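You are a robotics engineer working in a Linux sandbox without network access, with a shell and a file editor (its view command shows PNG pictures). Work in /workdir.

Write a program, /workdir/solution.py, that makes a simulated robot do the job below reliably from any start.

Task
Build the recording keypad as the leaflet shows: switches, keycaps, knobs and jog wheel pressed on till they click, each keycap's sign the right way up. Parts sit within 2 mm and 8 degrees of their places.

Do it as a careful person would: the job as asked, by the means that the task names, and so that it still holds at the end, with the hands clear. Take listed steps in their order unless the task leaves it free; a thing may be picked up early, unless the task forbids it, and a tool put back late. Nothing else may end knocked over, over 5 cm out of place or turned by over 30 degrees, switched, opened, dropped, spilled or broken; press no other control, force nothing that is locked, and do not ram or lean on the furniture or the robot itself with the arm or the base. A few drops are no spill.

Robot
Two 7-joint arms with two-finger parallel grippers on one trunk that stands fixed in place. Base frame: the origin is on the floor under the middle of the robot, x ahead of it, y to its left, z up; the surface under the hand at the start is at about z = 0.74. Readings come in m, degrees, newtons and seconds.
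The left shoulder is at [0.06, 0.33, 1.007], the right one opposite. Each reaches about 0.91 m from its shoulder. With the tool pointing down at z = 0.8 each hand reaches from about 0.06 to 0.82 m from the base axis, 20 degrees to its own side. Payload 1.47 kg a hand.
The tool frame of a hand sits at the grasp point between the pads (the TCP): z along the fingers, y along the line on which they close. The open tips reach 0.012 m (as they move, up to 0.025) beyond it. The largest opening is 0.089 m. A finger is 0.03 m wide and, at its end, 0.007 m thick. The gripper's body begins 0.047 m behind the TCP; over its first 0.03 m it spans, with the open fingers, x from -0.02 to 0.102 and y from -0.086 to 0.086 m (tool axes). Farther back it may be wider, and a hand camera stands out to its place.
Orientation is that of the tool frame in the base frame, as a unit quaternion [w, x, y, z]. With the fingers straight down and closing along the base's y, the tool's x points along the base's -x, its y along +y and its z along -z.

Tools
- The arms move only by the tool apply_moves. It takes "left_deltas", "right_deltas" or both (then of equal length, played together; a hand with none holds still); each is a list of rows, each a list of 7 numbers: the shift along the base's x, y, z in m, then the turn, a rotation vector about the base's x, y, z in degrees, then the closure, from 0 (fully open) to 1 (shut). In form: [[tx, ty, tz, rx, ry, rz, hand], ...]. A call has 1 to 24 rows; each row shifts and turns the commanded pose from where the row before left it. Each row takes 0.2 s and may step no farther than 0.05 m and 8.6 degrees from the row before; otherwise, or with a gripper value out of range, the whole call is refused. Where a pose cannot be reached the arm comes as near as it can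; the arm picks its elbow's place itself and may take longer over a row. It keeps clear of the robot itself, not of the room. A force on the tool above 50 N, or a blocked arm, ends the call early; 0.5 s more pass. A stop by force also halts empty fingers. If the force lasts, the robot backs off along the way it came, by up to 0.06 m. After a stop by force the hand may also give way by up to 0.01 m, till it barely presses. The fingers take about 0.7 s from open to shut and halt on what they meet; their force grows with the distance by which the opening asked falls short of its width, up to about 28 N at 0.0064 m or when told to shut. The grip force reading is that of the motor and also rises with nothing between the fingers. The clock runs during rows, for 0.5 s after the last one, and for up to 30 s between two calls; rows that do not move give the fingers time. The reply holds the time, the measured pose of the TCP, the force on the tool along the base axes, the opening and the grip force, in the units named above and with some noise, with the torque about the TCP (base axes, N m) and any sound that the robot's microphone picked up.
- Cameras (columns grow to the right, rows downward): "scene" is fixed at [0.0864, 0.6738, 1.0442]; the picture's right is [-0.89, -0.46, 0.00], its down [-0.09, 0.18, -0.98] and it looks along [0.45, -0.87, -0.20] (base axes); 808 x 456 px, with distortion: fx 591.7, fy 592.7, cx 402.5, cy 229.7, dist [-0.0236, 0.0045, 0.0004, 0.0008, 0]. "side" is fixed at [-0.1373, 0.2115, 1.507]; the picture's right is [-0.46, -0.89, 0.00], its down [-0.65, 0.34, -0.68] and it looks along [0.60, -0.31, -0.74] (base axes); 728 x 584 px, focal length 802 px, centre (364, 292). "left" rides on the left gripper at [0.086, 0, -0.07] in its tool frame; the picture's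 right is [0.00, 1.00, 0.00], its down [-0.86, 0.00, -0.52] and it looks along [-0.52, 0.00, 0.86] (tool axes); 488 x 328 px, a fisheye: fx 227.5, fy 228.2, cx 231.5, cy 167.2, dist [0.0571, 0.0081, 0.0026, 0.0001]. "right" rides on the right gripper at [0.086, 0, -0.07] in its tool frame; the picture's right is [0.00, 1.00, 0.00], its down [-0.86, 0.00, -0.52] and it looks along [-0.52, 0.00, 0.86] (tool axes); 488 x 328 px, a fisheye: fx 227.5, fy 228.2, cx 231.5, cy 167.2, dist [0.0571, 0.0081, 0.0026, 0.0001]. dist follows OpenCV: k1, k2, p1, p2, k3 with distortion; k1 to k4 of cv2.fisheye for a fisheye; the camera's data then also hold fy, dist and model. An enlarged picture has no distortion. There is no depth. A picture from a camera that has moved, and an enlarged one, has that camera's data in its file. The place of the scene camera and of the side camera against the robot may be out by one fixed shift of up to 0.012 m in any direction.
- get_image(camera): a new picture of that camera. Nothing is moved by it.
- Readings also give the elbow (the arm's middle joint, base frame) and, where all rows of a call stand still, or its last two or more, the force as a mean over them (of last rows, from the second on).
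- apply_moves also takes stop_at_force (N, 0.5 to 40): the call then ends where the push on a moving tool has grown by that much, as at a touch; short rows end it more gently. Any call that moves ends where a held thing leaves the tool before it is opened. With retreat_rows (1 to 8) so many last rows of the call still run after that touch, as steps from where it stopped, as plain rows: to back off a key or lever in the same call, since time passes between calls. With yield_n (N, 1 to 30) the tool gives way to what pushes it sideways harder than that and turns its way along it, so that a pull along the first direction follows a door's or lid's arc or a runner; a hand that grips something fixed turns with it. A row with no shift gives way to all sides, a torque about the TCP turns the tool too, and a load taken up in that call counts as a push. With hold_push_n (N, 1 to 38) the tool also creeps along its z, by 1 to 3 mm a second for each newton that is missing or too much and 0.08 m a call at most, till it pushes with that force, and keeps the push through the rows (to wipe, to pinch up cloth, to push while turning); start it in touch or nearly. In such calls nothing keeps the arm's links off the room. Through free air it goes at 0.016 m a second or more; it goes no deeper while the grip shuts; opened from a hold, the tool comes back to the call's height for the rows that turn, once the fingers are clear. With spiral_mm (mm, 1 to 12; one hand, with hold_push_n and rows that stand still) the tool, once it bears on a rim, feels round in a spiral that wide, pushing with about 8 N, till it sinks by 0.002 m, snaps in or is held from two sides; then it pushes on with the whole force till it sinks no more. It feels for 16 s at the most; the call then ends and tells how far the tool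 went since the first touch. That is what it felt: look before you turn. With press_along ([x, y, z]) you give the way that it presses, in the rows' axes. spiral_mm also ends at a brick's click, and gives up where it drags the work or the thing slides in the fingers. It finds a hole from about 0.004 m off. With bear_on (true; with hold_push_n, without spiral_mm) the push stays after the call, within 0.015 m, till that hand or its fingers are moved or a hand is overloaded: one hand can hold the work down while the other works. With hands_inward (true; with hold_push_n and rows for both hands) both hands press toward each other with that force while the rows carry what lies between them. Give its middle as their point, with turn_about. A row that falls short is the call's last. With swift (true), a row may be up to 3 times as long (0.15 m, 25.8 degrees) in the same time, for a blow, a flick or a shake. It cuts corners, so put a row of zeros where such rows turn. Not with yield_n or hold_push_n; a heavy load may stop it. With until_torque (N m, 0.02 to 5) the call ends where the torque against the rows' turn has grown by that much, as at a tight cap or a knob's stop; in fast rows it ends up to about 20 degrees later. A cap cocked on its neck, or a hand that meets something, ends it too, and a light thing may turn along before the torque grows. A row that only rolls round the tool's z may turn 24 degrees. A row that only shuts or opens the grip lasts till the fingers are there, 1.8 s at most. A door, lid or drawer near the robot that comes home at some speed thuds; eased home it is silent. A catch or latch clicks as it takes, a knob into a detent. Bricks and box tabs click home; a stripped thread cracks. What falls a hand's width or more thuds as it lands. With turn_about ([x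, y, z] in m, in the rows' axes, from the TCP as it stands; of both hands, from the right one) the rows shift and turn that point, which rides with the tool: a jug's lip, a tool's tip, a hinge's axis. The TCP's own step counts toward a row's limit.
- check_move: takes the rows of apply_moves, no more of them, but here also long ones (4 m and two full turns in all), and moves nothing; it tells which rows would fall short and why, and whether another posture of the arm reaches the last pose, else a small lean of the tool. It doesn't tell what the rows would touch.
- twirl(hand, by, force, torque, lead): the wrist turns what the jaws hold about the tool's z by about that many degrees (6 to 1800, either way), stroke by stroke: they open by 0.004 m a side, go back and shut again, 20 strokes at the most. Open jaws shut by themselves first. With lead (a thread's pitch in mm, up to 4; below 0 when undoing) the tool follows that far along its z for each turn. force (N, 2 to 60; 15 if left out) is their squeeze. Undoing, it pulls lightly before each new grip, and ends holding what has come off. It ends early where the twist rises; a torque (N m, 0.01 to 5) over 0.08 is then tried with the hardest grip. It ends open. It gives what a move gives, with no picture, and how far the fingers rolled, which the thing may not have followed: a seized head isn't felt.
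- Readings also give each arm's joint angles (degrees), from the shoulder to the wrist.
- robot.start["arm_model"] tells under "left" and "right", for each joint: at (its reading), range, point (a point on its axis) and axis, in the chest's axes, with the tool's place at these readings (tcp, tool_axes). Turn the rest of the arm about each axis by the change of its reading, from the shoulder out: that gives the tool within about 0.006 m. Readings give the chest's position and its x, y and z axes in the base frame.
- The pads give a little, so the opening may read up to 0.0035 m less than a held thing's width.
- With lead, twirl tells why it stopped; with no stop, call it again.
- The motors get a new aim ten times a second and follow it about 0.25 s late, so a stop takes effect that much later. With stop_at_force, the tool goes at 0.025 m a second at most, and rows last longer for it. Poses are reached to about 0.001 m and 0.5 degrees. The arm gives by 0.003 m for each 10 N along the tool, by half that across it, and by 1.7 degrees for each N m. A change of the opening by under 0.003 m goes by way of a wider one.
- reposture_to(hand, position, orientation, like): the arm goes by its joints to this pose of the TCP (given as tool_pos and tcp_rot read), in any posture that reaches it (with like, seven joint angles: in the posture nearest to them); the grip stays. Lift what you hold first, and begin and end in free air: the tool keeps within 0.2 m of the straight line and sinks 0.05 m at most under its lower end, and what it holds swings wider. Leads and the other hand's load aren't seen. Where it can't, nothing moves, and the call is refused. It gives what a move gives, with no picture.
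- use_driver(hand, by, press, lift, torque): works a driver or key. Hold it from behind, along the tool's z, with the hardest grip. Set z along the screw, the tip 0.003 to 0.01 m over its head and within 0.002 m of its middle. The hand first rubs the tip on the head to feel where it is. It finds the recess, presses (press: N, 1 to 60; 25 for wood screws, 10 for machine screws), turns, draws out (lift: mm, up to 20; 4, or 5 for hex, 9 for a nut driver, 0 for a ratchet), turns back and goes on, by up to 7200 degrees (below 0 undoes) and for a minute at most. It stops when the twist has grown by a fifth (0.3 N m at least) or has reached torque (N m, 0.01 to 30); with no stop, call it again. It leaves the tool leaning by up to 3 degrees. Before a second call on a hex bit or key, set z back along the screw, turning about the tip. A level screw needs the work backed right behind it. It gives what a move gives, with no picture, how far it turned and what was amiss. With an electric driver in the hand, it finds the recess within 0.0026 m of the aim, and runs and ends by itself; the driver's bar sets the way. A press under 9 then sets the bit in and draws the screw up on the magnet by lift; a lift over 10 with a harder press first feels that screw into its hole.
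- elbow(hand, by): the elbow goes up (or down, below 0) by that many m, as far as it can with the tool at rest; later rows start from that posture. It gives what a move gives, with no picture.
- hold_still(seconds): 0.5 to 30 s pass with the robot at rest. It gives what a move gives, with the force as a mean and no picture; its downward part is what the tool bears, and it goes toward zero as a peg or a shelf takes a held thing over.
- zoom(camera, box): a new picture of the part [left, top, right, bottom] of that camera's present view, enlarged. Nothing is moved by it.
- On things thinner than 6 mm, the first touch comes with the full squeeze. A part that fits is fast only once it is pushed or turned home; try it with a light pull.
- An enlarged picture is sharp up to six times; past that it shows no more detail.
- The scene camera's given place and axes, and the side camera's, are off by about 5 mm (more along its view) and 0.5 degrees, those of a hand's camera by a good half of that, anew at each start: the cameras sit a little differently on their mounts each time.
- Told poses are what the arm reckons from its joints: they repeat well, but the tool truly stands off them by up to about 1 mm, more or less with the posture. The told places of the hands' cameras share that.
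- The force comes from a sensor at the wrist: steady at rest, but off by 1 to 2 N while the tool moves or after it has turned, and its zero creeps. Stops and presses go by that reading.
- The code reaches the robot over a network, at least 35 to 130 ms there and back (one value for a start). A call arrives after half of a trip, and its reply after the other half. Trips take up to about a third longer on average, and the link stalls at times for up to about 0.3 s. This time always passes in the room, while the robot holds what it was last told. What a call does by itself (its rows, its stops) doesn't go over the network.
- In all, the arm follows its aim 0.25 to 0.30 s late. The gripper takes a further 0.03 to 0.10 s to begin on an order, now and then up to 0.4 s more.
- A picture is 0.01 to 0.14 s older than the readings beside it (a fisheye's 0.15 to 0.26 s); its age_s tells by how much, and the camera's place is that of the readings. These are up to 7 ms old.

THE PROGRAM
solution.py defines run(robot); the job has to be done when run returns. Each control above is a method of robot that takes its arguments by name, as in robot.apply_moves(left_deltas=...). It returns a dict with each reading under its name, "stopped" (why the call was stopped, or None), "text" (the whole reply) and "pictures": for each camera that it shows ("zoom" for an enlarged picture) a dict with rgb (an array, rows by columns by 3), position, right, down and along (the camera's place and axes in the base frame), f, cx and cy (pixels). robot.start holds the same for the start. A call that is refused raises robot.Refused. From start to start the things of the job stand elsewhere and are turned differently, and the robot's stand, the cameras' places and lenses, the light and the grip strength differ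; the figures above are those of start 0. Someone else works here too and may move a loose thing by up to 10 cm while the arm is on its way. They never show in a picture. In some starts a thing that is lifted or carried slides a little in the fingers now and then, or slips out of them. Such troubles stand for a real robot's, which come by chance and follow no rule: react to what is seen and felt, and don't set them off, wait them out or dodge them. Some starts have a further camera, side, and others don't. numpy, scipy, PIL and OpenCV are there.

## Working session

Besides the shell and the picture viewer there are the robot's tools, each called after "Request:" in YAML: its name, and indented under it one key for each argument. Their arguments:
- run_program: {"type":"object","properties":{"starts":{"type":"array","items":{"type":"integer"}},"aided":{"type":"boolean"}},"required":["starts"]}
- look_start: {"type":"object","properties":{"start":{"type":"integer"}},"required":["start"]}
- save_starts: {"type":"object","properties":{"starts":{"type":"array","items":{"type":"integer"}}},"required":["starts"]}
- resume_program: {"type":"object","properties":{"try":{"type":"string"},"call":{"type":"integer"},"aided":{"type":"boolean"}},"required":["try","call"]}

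Start 0 reads:
time_s: 0.0
left_tool_pos: [0.4343, 0.1596, 0.9949]
left_tcp_rot: [0.0, -0.001, 1.0, 0.0]
left_ft_force: [0.0, 0.0, 0.0]
left_moment: [0.0, 0.0, 0.0]
left_finger_gap: 0.0888
left_grip_force: 0.1
left_joint angles: [39.3, -12.5, -13.7, 125.1, -3.2, 67.0, -152.8]
left_elbow: [0.0571, 0.348, 1.3042]
right_tool_pos: [0.4015, -0.2302, 1.0745]
right_tcp_rot: [0.0, -0.001, 1.0, 0.0]
right_ft_force: [0.0, 0.0, 0.0]
right_moment: [0.0, 0.0, 0.0]
right_finger_gap: 0.0888
right_grip_force: 0.1
right_joint angles: [77.3, -37.4, -43.6, 121.2, -24.8, 88.0, -139.0]
right_elbow: [0.063, -0.4821, 1.2632]
chest position: [0.0001, -0.0, 1.0068]
chest axes: [[1.0, 0.0004, 0.0], [-0.0004, 1.0, 0.0], [0.0, 0.0, 1.0]]
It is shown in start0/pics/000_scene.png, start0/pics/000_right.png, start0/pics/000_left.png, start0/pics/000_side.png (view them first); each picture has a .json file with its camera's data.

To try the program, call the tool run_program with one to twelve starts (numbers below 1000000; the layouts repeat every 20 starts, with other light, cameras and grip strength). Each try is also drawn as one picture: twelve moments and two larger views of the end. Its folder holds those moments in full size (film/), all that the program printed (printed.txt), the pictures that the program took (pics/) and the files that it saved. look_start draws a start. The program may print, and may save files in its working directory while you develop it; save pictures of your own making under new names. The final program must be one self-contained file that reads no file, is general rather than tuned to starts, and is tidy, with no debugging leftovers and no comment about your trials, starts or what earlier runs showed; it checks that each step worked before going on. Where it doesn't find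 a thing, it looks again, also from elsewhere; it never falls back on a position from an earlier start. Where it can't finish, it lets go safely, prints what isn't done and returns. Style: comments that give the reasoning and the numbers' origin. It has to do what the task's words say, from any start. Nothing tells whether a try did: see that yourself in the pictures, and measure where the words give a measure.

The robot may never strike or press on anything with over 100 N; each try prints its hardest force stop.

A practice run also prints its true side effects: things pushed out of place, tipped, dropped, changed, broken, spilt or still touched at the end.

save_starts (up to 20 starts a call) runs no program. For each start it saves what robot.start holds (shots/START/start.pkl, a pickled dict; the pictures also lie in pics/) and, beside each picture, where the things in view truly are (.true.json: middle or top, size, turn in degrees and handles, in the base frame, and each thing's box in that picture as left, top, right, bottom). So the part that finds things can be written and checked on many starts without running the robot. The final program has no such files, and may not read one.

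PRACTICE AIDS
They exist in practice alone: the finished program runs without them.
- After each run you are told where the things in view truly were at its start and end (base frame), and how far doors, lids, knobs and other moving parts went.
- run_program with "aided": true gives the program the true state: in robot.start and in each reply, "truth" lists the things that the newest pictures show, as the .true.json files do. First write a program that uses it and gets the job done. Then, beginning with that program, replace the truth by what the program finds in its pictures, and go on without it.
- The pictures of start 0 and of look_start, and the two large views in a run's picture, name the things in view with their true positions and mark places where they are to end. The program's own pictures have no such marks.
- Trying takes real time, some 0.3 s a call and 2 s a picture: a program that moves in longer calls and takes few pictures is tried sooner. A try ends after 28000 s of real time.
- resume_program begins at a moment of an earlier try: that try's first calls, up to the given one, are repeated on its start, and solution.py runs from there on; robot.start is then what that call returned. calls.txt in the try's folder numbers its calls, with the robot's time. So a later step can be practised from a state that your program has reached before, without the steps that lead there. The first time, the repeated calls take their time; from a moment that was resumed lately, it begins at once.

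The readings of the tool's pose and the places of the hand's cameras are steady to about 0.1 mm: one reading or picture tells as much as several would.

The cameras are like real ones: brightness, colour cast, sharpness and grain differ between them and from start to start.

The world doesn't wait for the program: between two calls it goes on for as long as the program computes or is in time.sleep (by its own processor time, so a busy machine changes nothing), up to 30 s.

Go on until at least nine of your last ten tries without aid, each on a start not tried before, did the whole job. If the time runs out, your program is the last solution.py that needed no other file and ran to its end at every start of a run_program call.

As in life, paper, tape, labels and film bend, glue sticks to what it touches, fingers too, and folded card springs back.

```bash
cd /workdir; ls -laR . | head -60; nproc; free -g; python3 -V; python3 -c "import cv2, scipy, numpy; print(cv2.__version__, scipy.__version__, numpy.__version__)"
```

```text
.:
total 16
drwxr-xr-x  4 agent agent 4096 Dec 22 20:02 .
drwxr-xr-x 22 root  root  4096 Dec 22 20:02 ..
drwxr-xr-x  2 agent agent 4096 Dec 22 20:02 pics
drwxr-xr-x  3 agent agent 4096 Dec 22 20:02 start0

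./pics:
total 8
drwxr-xr-x 2 agent agent 4096 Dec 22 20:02 .
drwxr-xr-x 4 agent agent 4096 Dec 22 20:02 ..

./start0:
total 12
drwxr-xr-x 3 agent agent 4096 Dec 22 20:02 .
drwxr-xr-x 4 agent agent 4096 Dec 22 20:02 ..
drwxr-xr-x 2 agent agent 4096 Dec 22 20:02 pics

./start0/pics:
total 1688
drwxr-xr-x 2 agent agent   4096 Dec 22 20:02 .
drwxr-xr-x 3 agent agent   4096 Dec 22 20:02 ..
-rw-r--r-- 1 agent agent    271 Jan  1  1970 000_left.json
-rw-r--r-- 1 agent agent 245238 Jan  1  1970 000_left.png
-rw-r--r-- 1 agent agent    273 Jan  1  1970 000_right.json
-rw-r--r-- 1 agent agent 245887 Jan  1  1970 000_right.png
-rw-r--r-- 1 agent agent    277 Jan  1  1970 000_scene.json
-rw-r--r-- 1 agent agent 593613 Jan  1  1970 000_scene.png
-rw-r--r-- 1 agent agent    199 Jan  1  1970 000_side.json
-rw-r--r-- 1 agent agent 611256 Jan  1  1970 000_side.png
2
               total        used        free      shared  buff/cache   available
Mem:               3           0           3           0           0           3
Swap:              0           0           0
Python 3.13.15
4.12.0 1.16.1 2.3.5
```

View /workdir/start0/pics/000_scene.png

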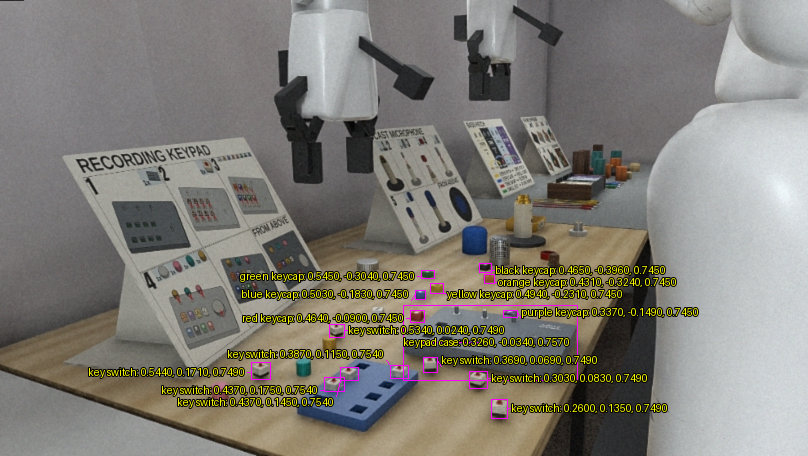

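View /workdir/start0/pics/000_right.png

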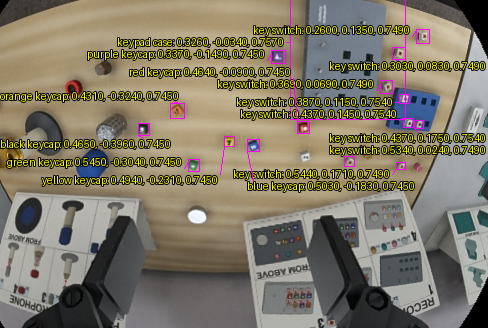

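View /workdir/start0/pics/000_left.png

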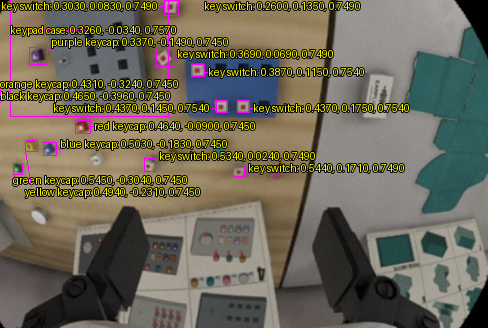

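View /workdir/start0/pics/000_side.png

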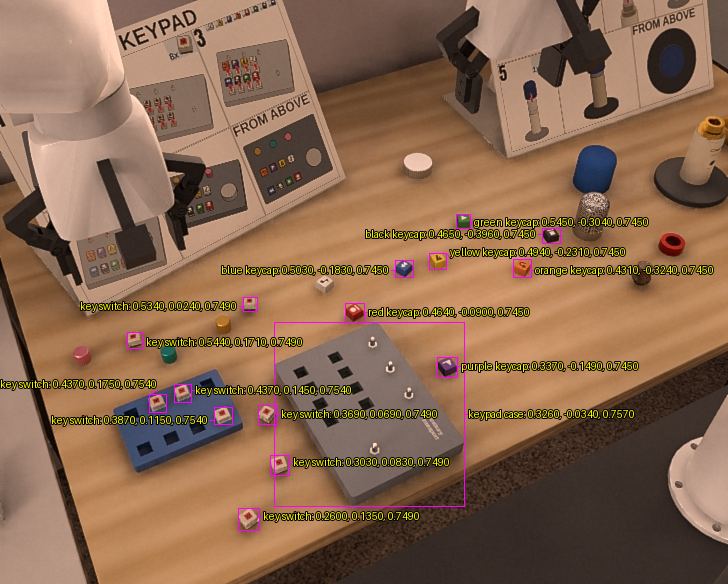

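Request:
save_starts:
  starts: [0,1,2,3,4,5,6,7,8,9,10,11,12,13,14,15,16,17,18,19]

```text
shots/0: start.pkl, pics/000_scene.true.json, pics/000_right.true.json, pics/000_left.true.json, pics/000_side.true.json
shots/1: start.pkl, pics/000_scene.true.json, pics/000_right.true.json, pics/000_left.true.json, pics/000_side.true.json
shots/2: start.pkl, pics/000_scene.true.json, pics/000_right.true.json, pics/000_left.true.json, pics/000_side.true.json
shots/3: start.pkl, pics/000_scene.true.json, pics/000_right.true.json, pics/000_left.true.json, pics/000_side.true.json
shots/4: start.pkl, pics/000_scene.true.json, pics/000_right.true.json, pics/000_left.true.json, pics/000_side.true.json
shots/5: start.pkl, pics/000_scene.true.json, pics/000_right.true.json, pics/000_left.true.json, pics/000_side.true.json
shots/6: start.pkl, pics/000_scene.true.json, pics/000_right.true.json, pics/000_left.true.json, pics/000_side.true.json
shots/7: start.pkl, pics/000_scene.true.json, pics/000_right.true.json, pics/000_left.true.json, pics/000_side.true.json
shots/8: start.pkl, pics/000_scene.true.json, pics/000_right.true.json, pics/000_left.true.json, pics/000_side.true.json
shots/9: start.pkl, pics/000_scene.true.json, pics/000_right.true.json, pics/000_left.true.json, pics/000_side.true.json
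shots/10: start.pkl, pics/000_scene.true.json, pics/000_right.true.json, pics/000_left.true.json, pics/000_side.true.json
shots/11: start.pkl, pics/000_scene.true.json, pics/000_right.true.json, pics/000_left.true.json, pics/000_side.true.json
shots/12: start.pkl, pics/000_scene.true.json, pics/000_right.true.json, pics/000_left.true.json, pics/000_side.true.json
shots/13: start.pkl, pics/000_scene.true.json, pics/000_right.true.json, pics/000_left.true.json, pics/000_side.true.json
shots/14: start.pkl, pics/000_scene.true.json, pics/000_right.true.json, pics/000_left.true.json, pics/000_side.true.json
shots/15: start.pkl, pics/000_scene.true.json, pics/000_right.true.json, pics/000_left.true.json, pics/000_side.true.json
shots/16: start.pkl, pics/000_scene.true.json, pics/000_right.true.json, pics/000_left.true.json, pics/000_side.true.json
shots/17: start.pkl, pics/000_scene.true.json, pics/000_right.true.json, pics/000_left.true.json, pics/000_side.true.json
shots/18: start.pkl, pics/000_scene.true.json, pics/000_right.true.json, pics/000_left.true.json, pics/000_side.true.json
shots/19: start.pkl, pics/000_scene.true.json, pics/000_right.true.json, pics/000_left.true.json, pics/000_side.true.json
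```

```bash
cd /workdir; for f in start0/pics/*.json; do echo $f; cat $f; echo; done
```

```text
start0/pics/000_left.json
{"position": [0.3473, 0.1601, 1.0651], "right": [-0.0012, 1.0, -0.001], "down": [0.8561, 0.0015, 0.5168], "along": [0.5168, -0.0002, -0.8561], "f": 227.5, "cx": 231.5, "cy": 167.2, "fy": 228.2, "dist": [0.0571, 0.0081, 0.0026, 0.0001], "model": "fisheye", "age_s": 0.227}
start0/pics/000_right.json
{"position": [0.3145, -0.2313, 1.1439], "right": [-0.0006, 1.0, -0.0005], "down": [0.8558, 0.0008, 0.5173], "along": [0.5173, -0.0001, -0.8558], "f": 227.5, "cx": 231.5, "cy": 167.2, "fy": 228.2, "dist": [0.0571, 0.0081, 0.0026, 0.0001], "model": "fisheye", "age_s": 0.184}
start0/pics/000_scene.json
{"position": [0.0864, 0.6738, 1.0442], "right": [-0.8882, -0.4595, 0.0], "down": [-0.0931, 0.1801, -0.9792], "along": [0.4499, -0.8698, -0.2027], "f": 591.7, "cx": 402.5, "cy": 229.7, "fy": 592.7, "dist": [-0.0236, 0.0045, 0.0004, 0.0008, 0], "model": "radial", "age_s": 0.052}
start0/pics/000_side.json
{"position": [-0.1373, 0.2115, 1.507], "right": [-0.4621, -0.8868, 0.0], "down": [-0.6529, 0.3402, -0.6768], "along": [0.6002, -0.3127, -0.7362], "f": 802.3, "cx": 364.0, "cy": 292.0, "age_s": 0.108}
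```

```bash
cd /workdir; ls -la shots/0 shots/0/pics; cat shots/0/pics/000_side.true.json; echo; python3 -c "
import pickle
s=pickle.load(open('shots/0/start.pkl','rb'))
for k,v in s.items():
    if k=='pictures':
        for c,p in v.items(): print(c,{a:(b.shape if a=='rgb' else b) for a,b in p.items()})
    else: print(k,repr(v))
"
```

```text
shots/0:
total 3284
drwxr-xr-x  3 agent agent    4096 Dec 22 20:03 .
drwxr-xr-x 22 agent agent    4096 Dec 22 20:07 ..
drwxr-xr-x  2 agent agent    4096 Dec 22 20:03 pics
-rw-r--r--  1 agent agent 3346537 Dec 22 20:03 start.pkl

shots/0/pics:
total 1648
drwxr-xr-x 2 agent agent   4096 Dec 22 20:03 .
drwxr-xr-x 3 agent agent   4096 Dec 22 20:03 ..
-rw-r--r-- 1 agent agent    271 Jan  1  1970 000_left.json
-rw-r--r-- 1 agent agent 221267 Jan  1  1970 000_left.png
-rw-r--r-- 1 agent agent   2766 Jan  1  1970 000_left.true.json
-rw-r--r-- 1 agent agent    273 Jan  1  1970 000_right.json
-rw-r--r-- 1 agent agent 218124 Jan  1  1970 000_right.png
-rw-r--r-- 1 agent agent   2778 Jan  1  1970 000_right.true.json
-rw-r--r-- 1 agent agent    277 Jan  1  1970 000_scene.json
-rw-r--r-- 1 agent agent 595684 Jan  1  1970 000_scene.png
-rw-r--r-- 1 agent agent   2787 Jan  1  1970 000_scene.true.json
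-rw-r--r-- 1 agent agent    199 Jan  1  1970 000_side.json
-rw-r--r-- 1 agent agent 602102 Jan  1  1970 000_side.png
-rw-r--r-- 1 agent agent   2787 Jan  1  1970 000_side.true.json
{"time_s": 0.0, "things": [{"name": "keypad case", "centre": [0.326, -0.034, 0.757], "size": [0.196, 0.14, 0.034], "yaw": -179.0, "tilt": 0, "foot_top_z": [0.74, 0.774], "box": [274, 322, 464, 506]}, {"name": "key switch", "centre": [0.26, 0.135, 0.749], "size": [0.016, 0.016, 0.019], "yaw": 103.0, "tilt": 0, "foot_top_z": [0.74, 0.759], "box": [238, 508, 259, 530]}, {"name": "key switch", "centre": [0.303, 0.083, 0.749], "size": [0.016, 0.016, 0.019], "yaw": -5.0, "tilt": 0, "foot_top_z": [0.74, 0.759], "box": [270, 455, 289, 475]}, {"name": "key switch", "centre": [0.369, 0.069, 0.749], "size": [0.016, 0.016, 0.019], "yaw": -148.0, "tilt": 0, "foot_top_z": [0.74, 0.759], "box": [258, 405, 277, 424]}, {"name": "key switch", "centre": [0.387, 0.115, 0.754], "size": [0.016, 0.016, 0.019], "yaw": -90.0, "tilt": 0, "foot_top_z": [0.745, 0.764], "box": [214, 407, 232, 424]}, {"name": "key switch", "centre": [0.544, 0.171, 0.749], "size": [0.016, 0.016, 0.019], "yaw": 171.0, "tilt": 0, "foot_top_z": [0.74, 0.759], "box": [127, 332, 142, 348]}, {"name": "key switch", "centre": [0.437, 0.175, 0.754], "size": [0.016, 0.016, 0.019], "yaw": -90.0, "tilt": 0, "foot_top_z": [0.745, 0.764], "box": [149, 394, 166, 412]}, {"name": "key switch", "centre": [0.437, 0.145, 0.754], "size": [0.016, 0.016, 0.019], "yaw": -90.0, "tilt": 0, "foot_top_z": [0.745, 0.764], "box": [174, 384, 191, 402]}, {"name": "key switch", "centre": [0.534, 0.024, 0.749], "size": [0.016, 0.016, 0.019], "yaw": -116.0, "tilt": 0, "foot_top_z": [0.74, 0.759], "box": [243, 297, 257, 311]}, {"name": "blue keycap", "centre": [0.503, -0.183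, 0.745], "size": [0.018, 0.018, 0.011], "yaw": -66.0, "tilt": 0, "foot_top_z": [0.74, 0.751], "box": [395, 260, 413, 277]}, {"name": "black keycap", "centre": [0.465, -0.396, 0.745], "size": [0.018, 0.018, 0.011], "yaw": 80.0, "tilt": 0, "foot_top_z": [0.74, 0.751], "box": [542, 228, 560, 243]}, {"name": "green keycap", "centre": [0.545, -0.304, 0.745], "size": [0.018, 0.018, 0.011], "yaw": -117.0, "tilt": 0, "foot_top_z": [0.74, 0.751], "box": [456, 214, 470, 228]}, {"name": "red keycap", "centre": [0.464, -0.09, 0.745], "size": [0.018, 0.018, 0.011], "yaw": 11.0, "tilt": 0, "foot_top_z": [0.74, 0.751], "box": [345, 303, 364, 322]}, {"name": "orange keycap", "centre": [0.431, -0.324, 0.745], "size": [0.018, 0.018, 0.011], "yaw": 29.0, "tilt": 0, "foot_top_z": [0.74, 0.751], "box": [513, 259, 531, 277]}, {"name": "purple keycap", "centre": [0.337, -0.149, 0.745], "size": [0.018, 0.018, 0.011], "yaw": -179.0, "tilt": 0, "foot_top_z": [0.74, 0.751], "box": [437, 357, 457, 377]}, {"name": "yellow keycap", "centre": [0.494, -0.231, 0.745], "size": [0.018, 0.018, 0.011], "yaw": -94.0, "tilt": 0, "foot_top_z": [0.74, 0.751], "box": [429, 253, 446, 269]}]}
stopped None
text 'time_s: 0.0\nleft_tool_pos: [0.4343, 0.1596, 0.9949]\nleft_tcp_rot: [0.0, -0.001, 1.0, 0.0]\nleft_ft_force: [0.0, 0.0, 0.0]\nleft_moment: [0.0, 0.0, 0.0]\nleft_finger_gap: 0.0888\nleft_grip_force: 0.1\nleft_joint angles: [39.3, -12.5, -13.7, 125.1, -3.2, 67.0, -152.8]\nleft_elbow: [0.0571, 0.348, 1.3042]\nright_tool_pos: [0.4015, -0.2302, 1.0745]\nright_tcp_rot: [0.0, -0.001, 1.0, 0.0]\nright_ft_force: [0.0, 0.0, 0.0]\nright_moment: [0.0, 0.0, 0.0]\nright_finger_gap: 0.0888\nright_grip_force: 0.1\nright_joint angles: [77.3, -37.4, -43.6, 121.2, -24.8, 88.0, -139.0]\nright_elbow: [0.063, -0.4821, 1.2632]\nchest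 position: [0.0001, -0.0, 1.0068]\nchest axes: [[1.0, 0.0004, 0.0], [-0.0004, 1.0, 0.0], [0.0, 0.0, 1.0]]'
time_s 0.0
left_tool_pos [0.4343, 0.1596, 0.9949]
left_tcp_rot [0.0, -0.001, 1.0, 0.0]
left_ft_force [0.0, 0.0, 0.0]
left_moment [0.0, 0.0, 0.0]
left_finger_gap 0.0888
left_grip_force 0.1
left_joint angles [39.3, -12.5, -13.7, 125.1, -3.2, 67.0, -152.8]
left_elbow [0.0571, 0.348, 1.3042]
right_tool_pos [0.4015, -0.2302, 1.0745]
right_tcp_rot [0.0, -0.001, 1.0, 0.0]
right_ft_force [0.0, 0.0, 0.0]
right_moment [0.0, 0.0, 0.0]
right_finger_gap 0.0888
right_grip_force 0.1
right_joint angles [77.3, -37.4, -43.6, 121.2, -24.8, 88.0, -139.0]
right_elbow [0.063, -0.4821, 1.2632]
chest position [0.0001, -0.0, 1.0068]
chest axes [[1.0, 0.0004, 0.0], [-0.0004, 1.0, 0.0], [0.0, 0.0, 1.0]]
scene {'position': array([0.0864, 0.6738, 1.0442]), 'right': array([-0.8882, -0.4595,  0.    ]), 'down': array([-0.0931,  0.1801, -0.9792]), 'along': array([ 0.4499, -0.8698, -0.2027]), 'f': 591.7, 'cx': 402.5, 'cy': 229.7, 'fy': 592.7, 'dist': array([-0.0236,  0.0045,  0.0004,  0.0008,  0.    ]), 'model': 'radial', 'age_s': 0.052, 'rgb': (456, 808, 3)}
right {'position': array([ 0.3145, -0.2313,  1.1439]), 'right': array([-6.e-04,  1.e+00, -5.e-04]), 'down': array([8.558e-01, 8.000e-04, 5.173e-01]), 'along': array([ 5.173e-01, -1.000e-04, -8.558e-01]), 'f': 227.5, 'cx': 231.5, 'cy': 167.2, 'fy': 228.2, 'dist': array([0.0571, 0.0081, 0.0026, 0.0001]), 'model': 'fisheye', 'age_s': 0.184, 'rgb': (328, 488, 3)}
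left {'position': array([0.3473, 0.1601, 1.0651]), 'right': array([-0.0012,  1.    , -0.001 ]), 'down': array([0.8561, 0.0015, 0.5168]), 'along': array([ 5.168e-01, -2.000e-04, -8.561e-01]), 'f': 227.5, 'cx': 231.5, 'cy': 167.2, 'fy': 228.2, 'dist': array([0.0571, 0.0081, 0.0026, 0.0001]), 'model': 'fisheye', 'age_s': 0.227, 'rgb': (328, 488, 3)}
side {'position': array([-0.1373,  0.2115,  1.507 ]), 'right': array([-0.4621, -0.8868,  0.    ]), 'down': array([-0.6529,  0.3402, -0.6768]), 'along': array([ 0.6002, -0.3127, -0.7362]), 'f': 802.3, 'cx': 364.0, 'cy': 292.0, 'age_s': 0.108, 'rgb': (584, 728, 3)}
arm_model {'left': {'at': [39.26, -12.48, -13.67, 125.14, -3.16, 67.03, -152.81], 'range': [[-175.0, 175.0], [-116.0, 118.0], [-175.0, 175.0], [-3.0, 181.0], [-175.0, 175.0], [-95.0, 178.0], [-175.0, 175.0]], 'point': [[0.06, 0.33, 0.0], [0.06, 0.33, 0.0], [0.011, 0.3701, 0.2861], [0.0574, 0.3482, 0.2971], [0.3668, 0.1943, 0.2347], [0.3668, 0.1943, 0.2347], [0.4344, 0.1596, 0.1377]], 'axis': [[0.0, 0.0, -1.0], [0.6329, 0.7743, 0.0], [0.1673, -0.1368, -0.9764], [0.4363, 0.8983, -0.0511], [-0.8193, 0.4201, 0.3902], [0.4562, 0.8899, -0.0003], [0.0001, 0.0003, 1.0]], 'slides': [False, False, False, False, False, False, False], 'tcp': [0.4344, 0.1596, -0.0121], 'tool_axes': [[-1.0, -0.0008, 0.0001], [-0.0008, 1.0, -0.0003], [-0.0001, -0.0003, -1.0]]}, 'right': {'at': [77.28, -37.44, -43.65, 121.18, -24.83, 87.96, -138.99], 'range': [[-175.0, 175.0], [-116.0, 118.0], [-175.0, 175.0], [-3.0, 181.0], [-175.0, 175.0], [-95.0, 178.0], [-175.0, 175.0]], 'point': [[0.06, -0.33, 0.0], [0.06, -0.33, 0.0], [0.0208, -0.5037, 0.2326], [0.0628, -0.4823, 0.2557], [0.3441, -0.2804, 0.3141], [0.3441, -0.2804, 0.3141], [0.4014, -0.2304, 0.2172]], 'axis': [[0.0, 0.0, 1.0], [-0.9754, 0.2202, 0.0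], [-0.1339, -0.593, 0.794], [-0.5851, 0.6939, 0.4196], [0.7536, 0.6565, -0.0348], [-0.6569, 0.754, -0.0001], [0.0007, 0.0004, -1.0]], 'slides': [False, False, False, False, False, False, False], 'tcp': [0.4015, -0.2304, 0.0674], 'tool_axes': [[-1.0, -0.0008, -0.0007], [-0.0008, 1.0, 0.0004], [0.0007, 0.0004, -1.0]]}}
```

```bash
cd /workdir; python3 -c "
import json,glob
for s in range(20):
    d={}
    for f in glob.glob(f'shots/{s}/pics/*.true.json'):
        t=json.load(open(f))
        print(s,f,len(t), type(t))
"|head -20; ls shots/*/pics | head -30
```

```text
0 shots/0/pics/000_side.true.json 2 <class 'dict'>
0 shots/0/pics/000_scene.true.json 2 <class 'dict'>
0 shots/0/pics/000_right.true.json 2 <class 'dict'>
0 shots/0/pics/000_left.true.json 2 <class 'dict'>
1 shots/1/pics/000_side.true.json 2 <class 'dict'>
1 shots/1/pics/000_scene.true.json 2 <class 'dict'>
1 shots/1/pics/000_right.true.json 2 <class 'dict'>
1 shots/1/pics/000_left.true.json 2 <class 'dict'>
2 shots/2/pics/000_side.true.json 2 <class 'dict'>
2 shots/2/pics/000_scene.true.json 2 <class 'dict'>
2 shots/2/pics/000_right.true.json 2 <class 'dict'>
2 shots/2/pics/000_left.true.json 2 <class 'dict'>
3 shots/3/pics/000_side.true.json 2 <class 'dict'>
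3 shots/3/pics/000_scene.true.json 2 <class 'dict'>
3 shots/3/pics/000_right.true.json 2 <class 'dict'>
3 shots/3/pics/000_left.true.json 2 <class 'dict'>
4 shots/4/pics/000_side.true.json 2 <class 'dict'>
4 shots/4/pics/000_scene.true.json 2 <class 'dict'>
4 shots/4/pics/000_right.true.json 2 <class 'dict'>
4 shots/4/pics/000_left.true.json 2 <class 'dict'>
shots/0/pics:
000_left.json
000_left.png
000_left.true.json
000_right.json
000_right.png
000_right.true.json
000_scene.json
000_scene.png
000_scene.true.json
000_side.json
000_side.png
000_side.true.json

shots/1/pics:
000_left.json
000_left.png
000_left.true.json
000_right.json
000_right.png
000_right.true.json
000_scene.json
000_scene.png
000_scene.true.json
000_side.json
000_side.png
000_side.true.json

shots/10/pics:
000_left.json
```

```bash
cd /workdir; mkdir -p dev view; cat > dev/ov.py <<'E'
import json,glob,os,pickle
import numpy as np, cv2
for s in range(20):
    st=pickle.load(open(f'shots/{s}/start.pkl','rb'))
    print('---',s,list(st['pictures']),st['left_tool_pos'],st['right_tool_pos'],st['chest position'],st['chest axes'][0], st['pictures']['scene']['position'], st['pictures']['scene']['rgb'].shape, st['pictures']['left']['rgb'].shape, st['pictures']['left']['f'],st['pictures']['left'].get('model'))
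    t=json.load(open(f'shots/{s}/pics/000_scene.true.json'))['things']
    print('  ',[(x['name'],x['centre'],x['yaw']) for x in t if 'switch' not in x['name']])
    print('  ',[(x['centre'],x['yaw'],x['tilt']) for x in t if 'switch' in x['name']])
E
python3 dev/ov.py
```

```text
--- 0 ['scene', 'right', 'left', 'side'] [0.4343, 0.1596, 0.9949] [0.4015, -0.2302, 1.0745] [0.0001, -0.0, 1.0068] [1.0, 0.0004, 0.0] [0.0864 0.6738 1.0442] (456, 808, 3) (328, 488, 3) 227.5 fisheye
   [('keypad case', [0.326, -0.034, 0.757], -179.0), ('blue keycap', [0.503, -0.183, 0.745], -66.0), ('black keycap', [0.465, -0.396, 0.745], 80.0), ('green keycap', [0.545, -0.304, 0.745], -117.0), ('red keycap', [0.464, -0.09, 0.745], 11.0), ('orange keycap', [0.431, -0.324, 0.745], 29.0), ('purple keycap', [0.337, -0.149, 0.745], -179.0), ('yellow keycap', [0.494, -0.231, 0.745], -94.0)]
   [([0.26, 0.135, 0.749], 103.0, 0), ([0.303, 0.083, 0.749], -5.0, 0), ([0.369, 0.069, 0.749], -148.0, 0), ([0.387, 0.115, 0.754], -90.0, 0), ([0.544, 0.171, 0.749], 171.0, 0), ([0.437, 0.175, 0.754], -90.0, 0), ([0.437, 0.145, 0.754], -90.0, 0), ([0.534, 0.024, 0.749], -116.0, 0)]
--- 1 ['scene', 'right', 'left', 'side'] [0.4792, 0.303, 1.044] [0.3674, -0.1347, 1.0908] [-0.0001, 0.0001, 1.0069] [1.0, 0.0004, 0.0] [0.055  0.7519 1.2327] (456, 808, 3) (328, 488, 3) 227.5 fisheye
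   [('keypad case', [0.515, 0.077, 0.757], 173.0), ('blue keycap', [0.594, -0.124, 0.745], -101.0), ('black keycap', [0.508, -0.155, 0.745], -66.0), ('green keycap', [0.61, -0.053, 0.745], -120.0), ('red keycap', [0.536, -0.092, 0.745], -114.0), ('orange keycap', [0.564, -0.191, 0.745], -165.0), ('purple keycap', [0.497, -0.05, 0.745], 39.0), ('yellow keycap', [0.66, 0.116, 0.745], -165.0)]
   [([0.638, 0.327, 0.749], -140.0, 0), ([0.407, 0.299, 0.749], -157.0, 0), ([0.534, 0.291, 0.754], -88.0, 0), ([0.417, 0.24, 0.749], 97.0, 0), ([0.673, 0.315, 0.749], 97.0, 0), ([0.582, 0.323, 0.754], -88.0, 0), ([0.583, 0.293, 0.754], -88.0, 0), ([0.717, 0.195, 0.749], 50.0, 0)]
--- 2 ['scene', 'right', 'left', 'side'] [0.428, 0.1754, 1.0024] [0.4233, -0.1867, 1.0798] [-0.0001, 0.0001, 1.007] [1.0, 0.0004, 0.0] [ 0.3007 -0.6962  1.178 ] (456, 808, 3) (328, 488, 3) 227.5 fisheye
   [('keypad case', [0.441, 0.071, 0.757], -3.0), ('blue keycap', [0.625, -0.054, 0.745], -118.0), ('black keycap', [0.503, -0.251, 0.745], 162.0), ('green keycap', [0.616, -0.12, 0.745], -7.0), ('red keycap', [0.5, -0.142, 0.745], 18.0), ('orange keycap', [0.556, -0.147, 0.745], 60.0), ('purple keycap', [0.585, -0.071, 0.745], -67.0), ('yellow keycap', [0.63, 0.09, 0.745], 122.0)]
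   [([0.404, 0.319, 0.749], -69.0, 0), ([0.477, 0.359, 0.749], -149.0, 0), ([0.487, 0.245, 0.754], -90.0, 0), ([0.595, 0.227, 0.749], -102.0, 0), ([0.572, 0.311, 0.749], -144.0, 0), ([0.701, 0.232, 0.749], 65.0, 0), ([0.537, 0.245, 0.754], -90.0, 0), ([0.537, 0.215, 0.754], -90.0, 0)]
--- 3 ['scene', 'right', 'left', 'side'] [0.4614, 0.2687, 1.0148] [0.4312, -0.1689, 1.0295] [-0.0, 0.0, 1.007] [1.0, 0.0004, 0.0] [0.2078 0.7821 1.0644] (456, 808, 3) (328, 488, 3) 227.5 fisheye
   [('keypad case', [0.578, 0.062, 0.757], -98.0), ('blue keycap', [0.484, -0.127, 0.745], -109.0), ('black keycap', [0.437, -0.212, 0.745], 168.0), ('green keycap', [0.64, -0.163, 0.745], -42.0), ('red keycap', [0.378, -0.067, 0.745], 108.0), ('orange keycap', [0.466, -0.248, 0.745], -172.0), ('purple keycap', [0.421, -0.162, 0.745], 39.0), ('yellow keycap', [0.594, -0.145, 0.745], -179.0)]
   [([0.373, 0.274, 0.749], -50.0, 0), ([0.338, 0.265, 0.749], 97.0, 0), ([0.32, 0.121, 0.749], 168.0, 0), ([0.437, 0.215, 0.754], -90.0, 0), ([0.487, 0.305, 0.754], -90.0, 0), ([0.487, 0.275, 0.754], -90.0, 0), ([0.487, 0.245, 0.754], -90.0, 0), ([0.487, 0.215, 0.754], -90.0, 0)]
--- 4 ['scene', 'right', 'left', 'side'] [0.3899, 0.2492, 1.092] [0.4558, -0.0787, 1.0504] [0.0001, 0.0001, 1.0069] [1.0, 0.0004, 0.0] [0.3032 0.9262 1.0937] (456, 808, 3) (328, 488, 3) 227.5 fisheye
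   [('keypad case', [0.551, 0.118, 0.757], -153.0), ('blue keycap', [0.421, -0.036, 0.745], -29.0), ('black keycap', [0.302, -0.037, 0.745], -29.0), ('green keycap', [0.592, -0.019, 0.745], 88.0), ('red keycap', [0.37, 0.018, 0.745], -137.0), ('orange keycap', [0.424, -0.183, 0.745], -108.0), ('purple keycap', [0.304, -0.105, 0.745], 91.0), ('yellow keycap', [0.545, -0.07, 0.745], -89.0)]
   [([0.336, 0.275, 0.749], 105.0, 0), ([0.327, 0.217, 0.749], 56.0, 0), ([0.365, 0.314, 0.749], 75.0, 0), ([0.365, 0.205, 0.749], -20.0, 0), ([0.487, 0.355, 0.754], -90.0, 0), ([0.373, 0.376, 0.749], 155.0, 0), ([0.487, 0.295, 0.754], -90.0, 0), ([0.487, 0.265, 0.754], -90.0, 0)]
--- 5 ['scene', 'right', 'left', 'side'] [0.4345, 0.258, 1.0534] [0.4423, -0.1348, 1.018] [0.0, 0.0001, 1.0071] [1.0, 0.0004, 0.0] [ 0.2946 -0.7662  1.1881] (456, 808, 3) (328, 488, 3) 227.5 fisheye
   [('keypad case', [0.52, 0.058, 0.757], -66.0), ('blue keycap', [0.469, -0.182, 0.745], -73.0), ('black keycap', [0.314, -0.206, 0.745], -50.0), ('green keycap', [0.413, -0.091, 0.745], 174.0), ('red keycap', [0.369, -0.024, 0.745], 27.0), ('orange keycap', [0.395, -0.216, 0.745], 128.0), ('purple keycap', [0.349, -0.151, 0.745], -65.0), ('yellow keycap', [0.575, -0.086, 0.745], -89.0)]
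   [([0.292, 0.216, 0.749], -174.0, 0), ([0.332, 0.233, 0.749], 65.0, 0), ([0.374, 0.241, 0.749], 134.0, 0), ([0.437, 0.215, 0.754], -90.0, 0), ([0.61, 0.245, 0.749], -82.0, 0), ([0.487, 0.275, 0.754], -90.0, 0), ([0.487, 0.245, 0.754], -90.0, 0), ([0.487, 0.215, 0.754], -90.0, 0)]
--- 6 ['scene', 'right', 'left', 'side'] [0.4276, 0.1758, 1.0601] [0.4063, -0.2213, 1.0283] [0.0001, 0.0, 1.0068] [1.0, 0.0004, 0.0] [ 0.2062 -0.794   1.2357] (456, 808, 3) (328, 488, 3) 227.5 fisheye
   [('keypad case', [0.409, -0.034, 0.757], -95.0), ('blue keycap', [0.484, -0.169, 0.745], -109.0), ('black keycap', [0.464, -0.345, 0.745], -54.0), ('green keycap', [0.534, -0.277, 0.745], -90.0), ('red keycap', [0.515, -0.071, 0.745], 12.0), ('orange keycap', [0.575, -0.229, 0.745], 17.0), ('purple keycap', [0.423, -0.28, 0.745], -24.0), ('yellow keycap', [0.643, -0.069, 0.745], -158.0)]
   [([0.366, 0.138, 0.749], -86.0, 0), ([0.487, 0.175, 0.754], -90.0, 0), ([0.487, 0.145, 0.754], -90.0, 0), ([0.424, 0.143, 0.749], 82.0, 0), ([0.408, 0.217, 0.749], -4.0, 0), ([0.537, 0.175, 0.754], -90.0, 0), ([0.537, 0.145, 0.754], -90.0, 0), ([0.635, 0.027, 0.749], 6.0, 0)]
--- 7 ['scene', 'right', 'left', 'side'] [0.449, 0.1138, 0.9849] [0.3851, -0.2565, 1.0763] [0.0001, -0.0, 1.007] [1.0, 0.0004, 0.0] [0.3128 0.7725 1.2107] (456, 808, 3) (328, 488, 3) 227.5 fisheye
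   [('keypad case', [0.327, -0.088, 0.757], -177.0), ('blue keycap', [0.477, -0.264, 0.745], 144.0), ('black keycap', [0.33, -0.296, 0.745], 111.0), ('green keycap', [0.561, -0.221, 0.745], -29.0), ('red keycap', [0.315, -0.189, 0.745], -96.0), ('orange keycap', [0.52, -0.345, 0.745], -140.0), ('purple keycap', [0.411, -0.263, 0.745], -13.0), ('yellow keycap', [0.488, -0.195, 0.745], -82.0)]
   [([0.394, 0.248, 0.754], -93.0, 0), ([0.392, 0.218, 0.754], -93.0, 0), ([0.339, 0.163, 0.749], -8.0, 0), ([0.335, 0.029, 0.749], -98.0, 0), ([0.444, 0.245, 0.754], -93.0, 0), ([0.442, 0.215, 0.754], -93.0, 0), ([0.441, 0.185, 0.754], -93.0, 0), ([0.44, 0.093, 0.749], -38.0, 0)]
--- 8 ['scene', 'right', 'left', 'side'] [0.4262, 0.181, 1.0176] [0.4305, -0.1694, 1.0208] [0.0001, -0.0, 1.0071] [1.0, 0.0004, 0.0] [0.036  0.8    1.2772] (456, 808, 3) (328, 488, 3) 227.5 fisheye
   [('keypad case', [0.462, 0.06, 0.757], -90.0), ('blue keycap', [0.369, -0.169, 0.745], 73.0), ('black keycap', [0.306, -0.227, 0.745], 91.0), ('green keycap', [0.493, -0.224, 0.745], -86.0), ('red keycap', [0.308, -0.047, 0.745], -145.0), ('orange keycap', [0.337, -0.296, 0.745], -163.0), ('purple keycap', [0.337, -0.124, 0.745], -148.0), ('yellow keycap', [0.603, -0.039, 0.745], -62.0)]
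   [([0.396, 0.294, 0.754], -95.0, 0), ([0.271, 0.248, 0.749], 38.0, 0), ([0.498, 0.272, 0.749], -38.0, 0), ([0.289, 0.117, 0.749], -109.0, 0), ([0.445, 0.336, 0.748], -81.0, 99), ([0.443, 0.26, 0.754], -95.0, 0), ([0.441, 0.23, 0.754], -95.0, 0), ([0.439, 0.201, 0.754], -95.0, 0)]
--- 9 ['scene', 'right', 'left', 'side'] [0.4217, 0.3373, 1.0535] [0.4627, -0.0124, 1.0869] [0.0002, -0.0, 1.0073] [1.0, 0.0, 0.0] [-0.0195  0.9446  1.149 ] (456, 808, 3) (328, 488, 3) 227.5 fisheye
   [('keypad case', [0.462, 0.16, 0.757], -90.0), ('blue keycap', [0.391, -0.044, 0.745], -69.0), ('black keycap', [0.355, -0.165, 0.745], 19.0), ('green keycap', [0.49, -0.07, 0.745], 168.0), ('red keycap', [0.322, 0.19, 0.745], 112.0), ('orange keycap', [0.341, -0.103, 0.745], -12.0), ('purple keycap', [0.247, 0.012, 0.745], 60.0), ('yellow keycap', [0.511, -0.026, 0.745], 99.0)]
   [([0.307, 0.316, 0.749], -78.0, 0), ([0.353, 0.378, 0.749], 34.0, 0), ([0.263, 0.282, 0.749], -79.0, 0), ([0.246, 0.244, 0.749], -40.0, 0), ([0.513, 0.471, 0.749], -133.0, 0), ([0.437, 0.375, 0.754], -90.0, 0), ([0.437, 0.345, 0.754], -90.0, 0), ([0.318, 0.257, 0.749], 134.0, 0)]
--- 10 ['scene', 'right', 'left', 'side'] [0.3529, 0.1713, 1.0933] [0.4521, -0.0977, 0.9845] [0.0, 0.0001, 1.0071] [1.0, 0.0004, 0.0] [0.0316 0.8794 1.2117] (456, 808, 3) (328, 488, 3) 227.5 fisheye
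   [('keypad case', [0.443, 0.08, 0.757], 2.0), ('blue keycap', [0.432, -0.088, 0.745], -173.0), ('black keycap', [0.398, -0.177, 0.745], -86.0), ('green keycap', [0.52, -0.142, 0.745], -162.0), ('red keycap', [0.443, -0.154, 0.745], 160.0), ('orange keycap', [0.343, -0.161, 0.745], -177.0), ('purple keycap', [0.298, -0.142, 0.745], 106.0), ('yellow keycap', [0.573, 0.0, 0.745], 65.0)]
   [([0.53, 0.382, 0.749], -142.0, 0), ([0.421, 0.301, 0.754], -106.0, 0), ([0.332, 0.325, 0.749], -56.0, 0), ([0.382, 0.181, 0.749], 118.0, 0), ([0.478, 0.316, 0.754], -106.0, 0), ([0.469, 0.287, 0.754], -106.0, 0), ([0.461, 0.258, 0.754], -106.0, 0), ([0.453, 0.229, 0.754], -106.0, 0)]
--- 11 ['scene', 'right', 'left', 'side'] [0.3857, 0.0678, 1.0865] [0.4917, -0.305, 1.0146] [-0.0001, 0.0, 1.0069] [1.0, 0.0004, 0.0] [0.1141 0.7496 1.2219] (456, 808, 3) (328, 488, 3) 227.5 fisheye
   [('keypad case', [0.374, -0.038, 0.757], -66.0), ('blue keycap', [0.518, -0.133, 0.745], -123.0), ('black keycap', [0.456, -0.284, 0.745], 42.0), ('green keycap', [0.573, -0.226, 0.745], 149.0), ('red keycap', [0.335, -0.2, 0.745], -109.0), ('orange keycap', [0.555, -0.374, 0.745], -153.0), ('purple keycap', [0.37, -0.247, 0.745], -60.0), ('yellow keycap', [0.569, -0.085, 0.745], 105.0)]
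   [([0.363, 0.255, 0.749], 69.0, 0), ([0.387, 0.175, 0.754], -90.0, 0), ([0.311, 0.113, 0.749], 117.0, 0), ([0.387, 0.115, 0.754], -90.0, 0), ([0.555, 0.125, 0.749], 79.0, 0), ([0.592, 0.114, 0.749], -107.0, 0), ([0.437, 0.145, 0.754], -90.0, 0), ([0.518, 0.122, 0.749], 42.0, 0)]
--- 12 ['scene', 'right', 'left', 'side'] [0.4593, 0.0548, 0.9882] [0.3837, -0.26, 1.0924] [-0.0001, 0.0001, 1.0071] [1.0, 0.0004, 0.0] [ 0.0135 -0.7186  1.1407] (456, 808, 3) (328, 488, 3) 227.5 fisheye
   [('keypad case', [0.425, -0.073, 0.757], -174.0), ('blue keycap', [0.597, -0.105, 0.745], 75.0), ('black keycap', [0.452, -0.292, 0.745], -19.0), ('green keycap', [0.628, -0.23, 0.745], -51.0), ('red keycap', [0.41, -0.248, 0.745], -174.0), ('orange keycap', [0.529, -0.269, 0.745], -149.0), ('purple keycap', [0.376, -0.199, 0.745], 40.0), ('yellow keycap', [0.668, -0.101, 0.745], 45.0)]
   [([0.35, 0.184, 0.749], -148.0, 0), ([0.425, 0.249, 0.749], -76.0, 0), ([0.341, 0.041, 0.749], -20.0, 0), ([0.486, 0.043, 0.749], -55.0, 0), ([0.487, 0.205, 0.754], -90.0, 0), ([0.487, 0.175, 0.754], -90.0, 0), ([0.487, 0.145, 0.754], -90.0, 0), ([0.603, -0.022, 0.749], 76.0, 0)]
--- 13 ['scene', 'right', 'left', 'side'] [0.3761, 0.2696, 1.0744] [0.4606, -0.0441, 1.0067] [0.0, 0.0, 1.007] [1.0, 0.0, 0.0] [-0.0358  0.7306  1.1719] (456, 808, 3) (328, 488, 3) 227.5 fisheye
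   [('keypad case', [0.553, 0.123, 0.757], 175.0), ('blue keycap', [0.419, 0.023, 0.745], -104.0), ('black keycap', [0.433, -0.173, 0.745], 113.0), ('green keycap', [0.6, -0.057, 0.745], 131.0), ('red keycap', [0.386, 0.143, 0.745], 114.0), ('orange keycap', [0.416, -0.118, 0.745], -69.0), ('purple keycap', [0.359, 0.067, 0.745], -132.0), ('yellow keycap', [0.539, -0.042, 0.745], -117.0)]
   [([0.371, 0.415, 0.749], 132.0, 0), ([0.457, 0.381, 0.754], -91.0, 0), ([0.408, 0.375, 0.749], -93.0, 0), ([0.379, 0.245, 0.749], -6.0, 0), ([0.507, 0.411, 0.754], -91.0, 0), ([0.507, 0.381, 0.754], -91.0, 0), ([0.402, 0.294, 0.749], -154.0, 0), ([0.506, 0.321, 0.754], -91.0, 0)]
--- 14 ['scene', 'right', 'left', 'side'] [0.4321, 0.1644, 1.023] [0.413, -0.209, 1.0562] [-0.0003, 0.0002, 1.007] [1.0, 0.0004, 0.0] [0.0468 0.6532 1.1485] (456, 808, 3) (328, 488, 3) 227.5 fisheye
   [('keypad case', [0.494, -0.023, 0.757], -6.0), ('blue keycap', [0.638, -0.108, 0.745], -60.0), ('black keycap', [0.544, -0.295, 0.745], -52.0), ('green keycap', [0.656, -0.198, 0.745], 112.0), ('red keycap', [0.455, -0.18, 0.745], -113.0), ('orange keycap', [0.468, -0.264, 0.745], -112.0), ('purple keycap', [0.383, -0.182, 0.745], -79.0), ('yellow keycap', [0.577, -0.167, 0.745], -89.0)]
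   [([0.42, 0.211, 0.749], 60.0, 0), ([0.435, 0.259, 0.749], -171.0, 0), ([0.425, 0.123, 0.749], 178.0, 0), ([0.403, 0.164, 0.749], -81.0, 0), ([0.561, 0.191, 0.754], -99.0, 0), ([0.616, 0.168, 0.749], 133.0, 0), ([0.552, 0.132, 0.754], -99.0, 0), ([0.547, 0.102, 0.754], -99.0, 0)]
--- 15 ['scene', 'right', 'left', 'side'] [0.4133, 0.2089, 1.0354] [0.3819, -0.0872, 1.0586] [0.0, 0.0, 1.0071] [1.0, 0.0004, 0.0] [ 0.2082 -0.6827  1.1634] (456, 808, 3) (328, 488, 3) 227.5 fisheye
   [('keypad case', [0.587, 0.096, 0.757], -173.0), ('blue keycap', [0.488, -0.108, 0.745], 70.0), ('black keycap', [0.384, -0.169, 0.745], 149.0), ('green keycap', [0.578, -0.082, 0.745], -98.0), ('red keycap', [0.396, 0.067, 0.745], -90.0), ('orange keycap', [0.467, -0.229, 0.745], 153.0), ('purple keycap', [0.435, -0.023, 0.745], 33.0), ('yellow keycap', [0.582, -0.037, 0.745], -93.0)]
   [([0.41, 0.367, 0.749], 84.0, 0), ([0.376, 0.281, 0.749], -118.0, 0), ([0.365, 0.319, 0.749], 138.0, 0), ([0.446, 0.151, 0.749], -145.0, 0), ([0.537, 0.355, 0.754], -90.0, 0), ([0.646, 0.286, 0.749], -179.0, 0), ([0.537, 0.295, 0.754], -90.0, 0), ([0.515, 0.21, 0.749], -110.0, 0)]
--- 16 ['scene', 'right', 'left', 'side'] [0.4123, 0.211, 1.0286] [0.3834, -0.0789, 1.0535] [0.0001, 0.0001, 1.0069] [1.0, 0.0, 0.0] [0.2102 0.8728 1.1774] (456, 808, 3) (328, 488, 3) 227.5 fisheye
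   [('keypad case', [0.568, 0.111, 0.757], 5.0), ('blue keycap', [0.5, -0.075, 0.745], -65.0), ('black keycap', [0.423, -0.175, 0.745], -77.0), ('green keycap', [0.741, -0.016, 0.745], -96.0), ('red keycap', [0.401, 0.08, 0.745], -84.0), ('orange keycap', [0.604, -0.128, 0.745], 119.0), ('purple keycap', [0.549, -0.118, 0.745], -162.0), ('yellow keycap', [0.722, -0.056, 0.745], 149.0)]
   [([0.459, 0.388, 0.749], -33.0, 0), ([0.472, 0.296, 0.749], 32.0, 0), ([0.404, 0.201, 0.749], -64.0, 0), ([0.43, 0.267, 0.749], 88.0, 0), ([0.501, 0.335, 0.749], -68.0, 0), ([0.571, 0.389, 0.749], 10.0, 0), ([0.636, 0.27, 0.754], -73.0, 0), ([0.644, 0.241, 0.754], -73.0, 0)]
--- 17 ['scene', 'right', 'left', 'side'] [0.4074, 0.2202, 1.0563] [0.4773, -0.1302, 0.9994] [-0.0002, -0.0001, 1.0071] [1.0, 0.0004, 0.0] [0.1322 0.8727 1.112 ] (456, 808, 3) (328, 488, 3) 227.5 fisheye
   [('keypad case', [0.404, 0.131, 0.757], 21.0), ('blue keycap', [0.603, -0.123, 0.745], -93.0), ('black keycap', [0.344, -0.22, 0.745], 150.0), ('green keycap', [0.434, -0.031, 0.745], 42.0), ('red keycap', [0.364, -0.021, 0.745], -9.0), ('orange keycap', [0.474, -0.177, 0.745], 15.0), ('purple keycap', [0.298, -0.026, 0.745], 173.0), ('yellow keycap', [0.627, 0.11, 0.745], 50.0)]
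   [([0.531, 0.362, 0.754], -94.0, 0), ([0.441, 0.285, 0.749], -88.0, 0), ([0.376, 0.297, 0.749], -83.0, 0), ([0.525, 0.273, 0.754], -94.0, 0), ([0.581, 0.359, 0.754], -94.0, 0), ([0.579, 0.329, 0.754], -94.0, 0), ([0.577, 0.299, 0.754], -94.0, 0), ([0.574, 0.269, 0.754], -94.0, 0)]
--- 18 ['scene', 'right', 'left', 'side'] [0.4285, 0.1761, 1.0128] [0.41, -0.2151, 1.0237] [0.0001, 0.0, 1.007] [1.0, 0.0004, 0.0] [0.0422 0.733  1.1234] (456, 808, 3) (328, 488, 3) 227.5 fisheye
   [('keypad case', [0.408, 0.001, 0.757], 90.0), ('blue keycap', [0.447, -0.183, 0.745], 89.0), ('black keycap', [0.3, -0.213, 0.745], 93.0), ('green keycap', [0.586, -0.093, 0.745], -111.0), ('red keycap', [0.276, -0.169, 0.745], -74.0), ('orange keycap', [0.458, -0.31, 0.745], -163.0), ('purple keycap', [0.363, -0.138, 0.745], 102.0), ('yellow keycap', [0.622, -0.053, 0.745], 157.0)]
   [([0.486, 0.2, 0.749], -87.0, 0), ([0.359, 0.288, 0.749], 90.0, 0), ([0.248, 0.082, 0.749], 6.0, 0), ([0.387, 0.165, 0.754], -90.0, 0), ([0.528, 0.248, 0.749], 36.0, 0), ([0.437, 0.225, 0.754], -90.0, 0), ([0.437, 0.195, 0.754], -90.0, 0), ([0.547, 0.058, 0.749], -162.0, 0)]
--- 19 ['scene', 'right', 'left', 'side'] [0.4459, 0.1218, 1.0063] [0.4336, -0.1622, 1.0487] [-0.0002, 0.0001, 1.007] [1.0, 0.0004, 0.0] [0.0831 0.7602 1.0928] (456, 808, 3) (328, 488, 3) 227.5 fisheye
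   [('keypad case', [0.443, -0.019, 0.757], -170.0), ('blue keycap', [0.362, -0.201, 0.745], 3.0), ('black keycap', [0.27, -0.236, 0.745], 137.0), ('green keycap', [0.454, -0.21, 0.745], 48.0), ('red keycap', [0.286, -0.07, 0.745], 58.0), ('orange keycap', [0.452, -0.305, 0.745], -50.0), ('purple keycap', [0.26, -0.155, 0.745], 7.0), ('yellow keycap', [0.586, -0.086, 0.745], -107.0)]
   [([0.26, 0.297, 0.749], -61.0, 0), ([0.305, 0.31, 0.749], 115.0, 0), ([0.343, 0.293, 0.749], -121.0, 0), ([0.386, 0.139, 0.754], -74.0, 0), ([0.409, 0.24, 0.754], -74.0, 0), ([0.385, 0.302, 0.749], -98.0, 0), ([0.426, 0.182, 0.754], -74.0, 0), ([0.434, 0.153, 0.754], -74.0, 0)]
```

```bash
cd /workdir; cat > dev/mont.py <<'E'
import sys, cv2, numpy as np
def mont(files, out, cols, scale=1.0, labels=None):
    ims=[cv2.imread(f) if isinstance(f,str) else f for f in files]
    ims=[cv2.resize(i,None,fx=scale,fy=scale,interpolation=cv2.INTER_AREA if scale<1 else cv2.INTER_CUBIC) for i in ims]
    h=max(i.shape[0] for i in ims); w=max(i.shape[1] for i in ims)
    rows=(len(ims)+cols-1)//cols
    M=np.zeros((rows*h,cols*w,3),np.uint8)
    for k,i in enumerate(ims):
        r,c=divmod(k,cols); M[r*h:r*h+i.shape[0],c*w:c*w+i.shape[1]]=i
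        lab=labels[k] if labels else (files[k].split('/')[-1][:-4] if isinstance(files[k],str) else str(k))
        cv2.putText(M,lab,(c*w+3,r*h+14),cv2.FONT_HERSHEY_SIMPLEX,0.45,(0,255,255),1)
    cv2.imwrite(out,M)
if __name__=='__main__':
    mont(sys.argv[4:],sys.argv[1],int(sys.argv[2]),float(sys.argv[3]))
E
python3 dev/mont.py view/a.png 3 0.9 shots/{1,2,3,4,5,8}/pics/000_side.png; python3 dev/mont.py view/b.png 3 0.9 shots/{9,10,13,16,17,19}/pics/000_side.png
```

```text
(no output)
```

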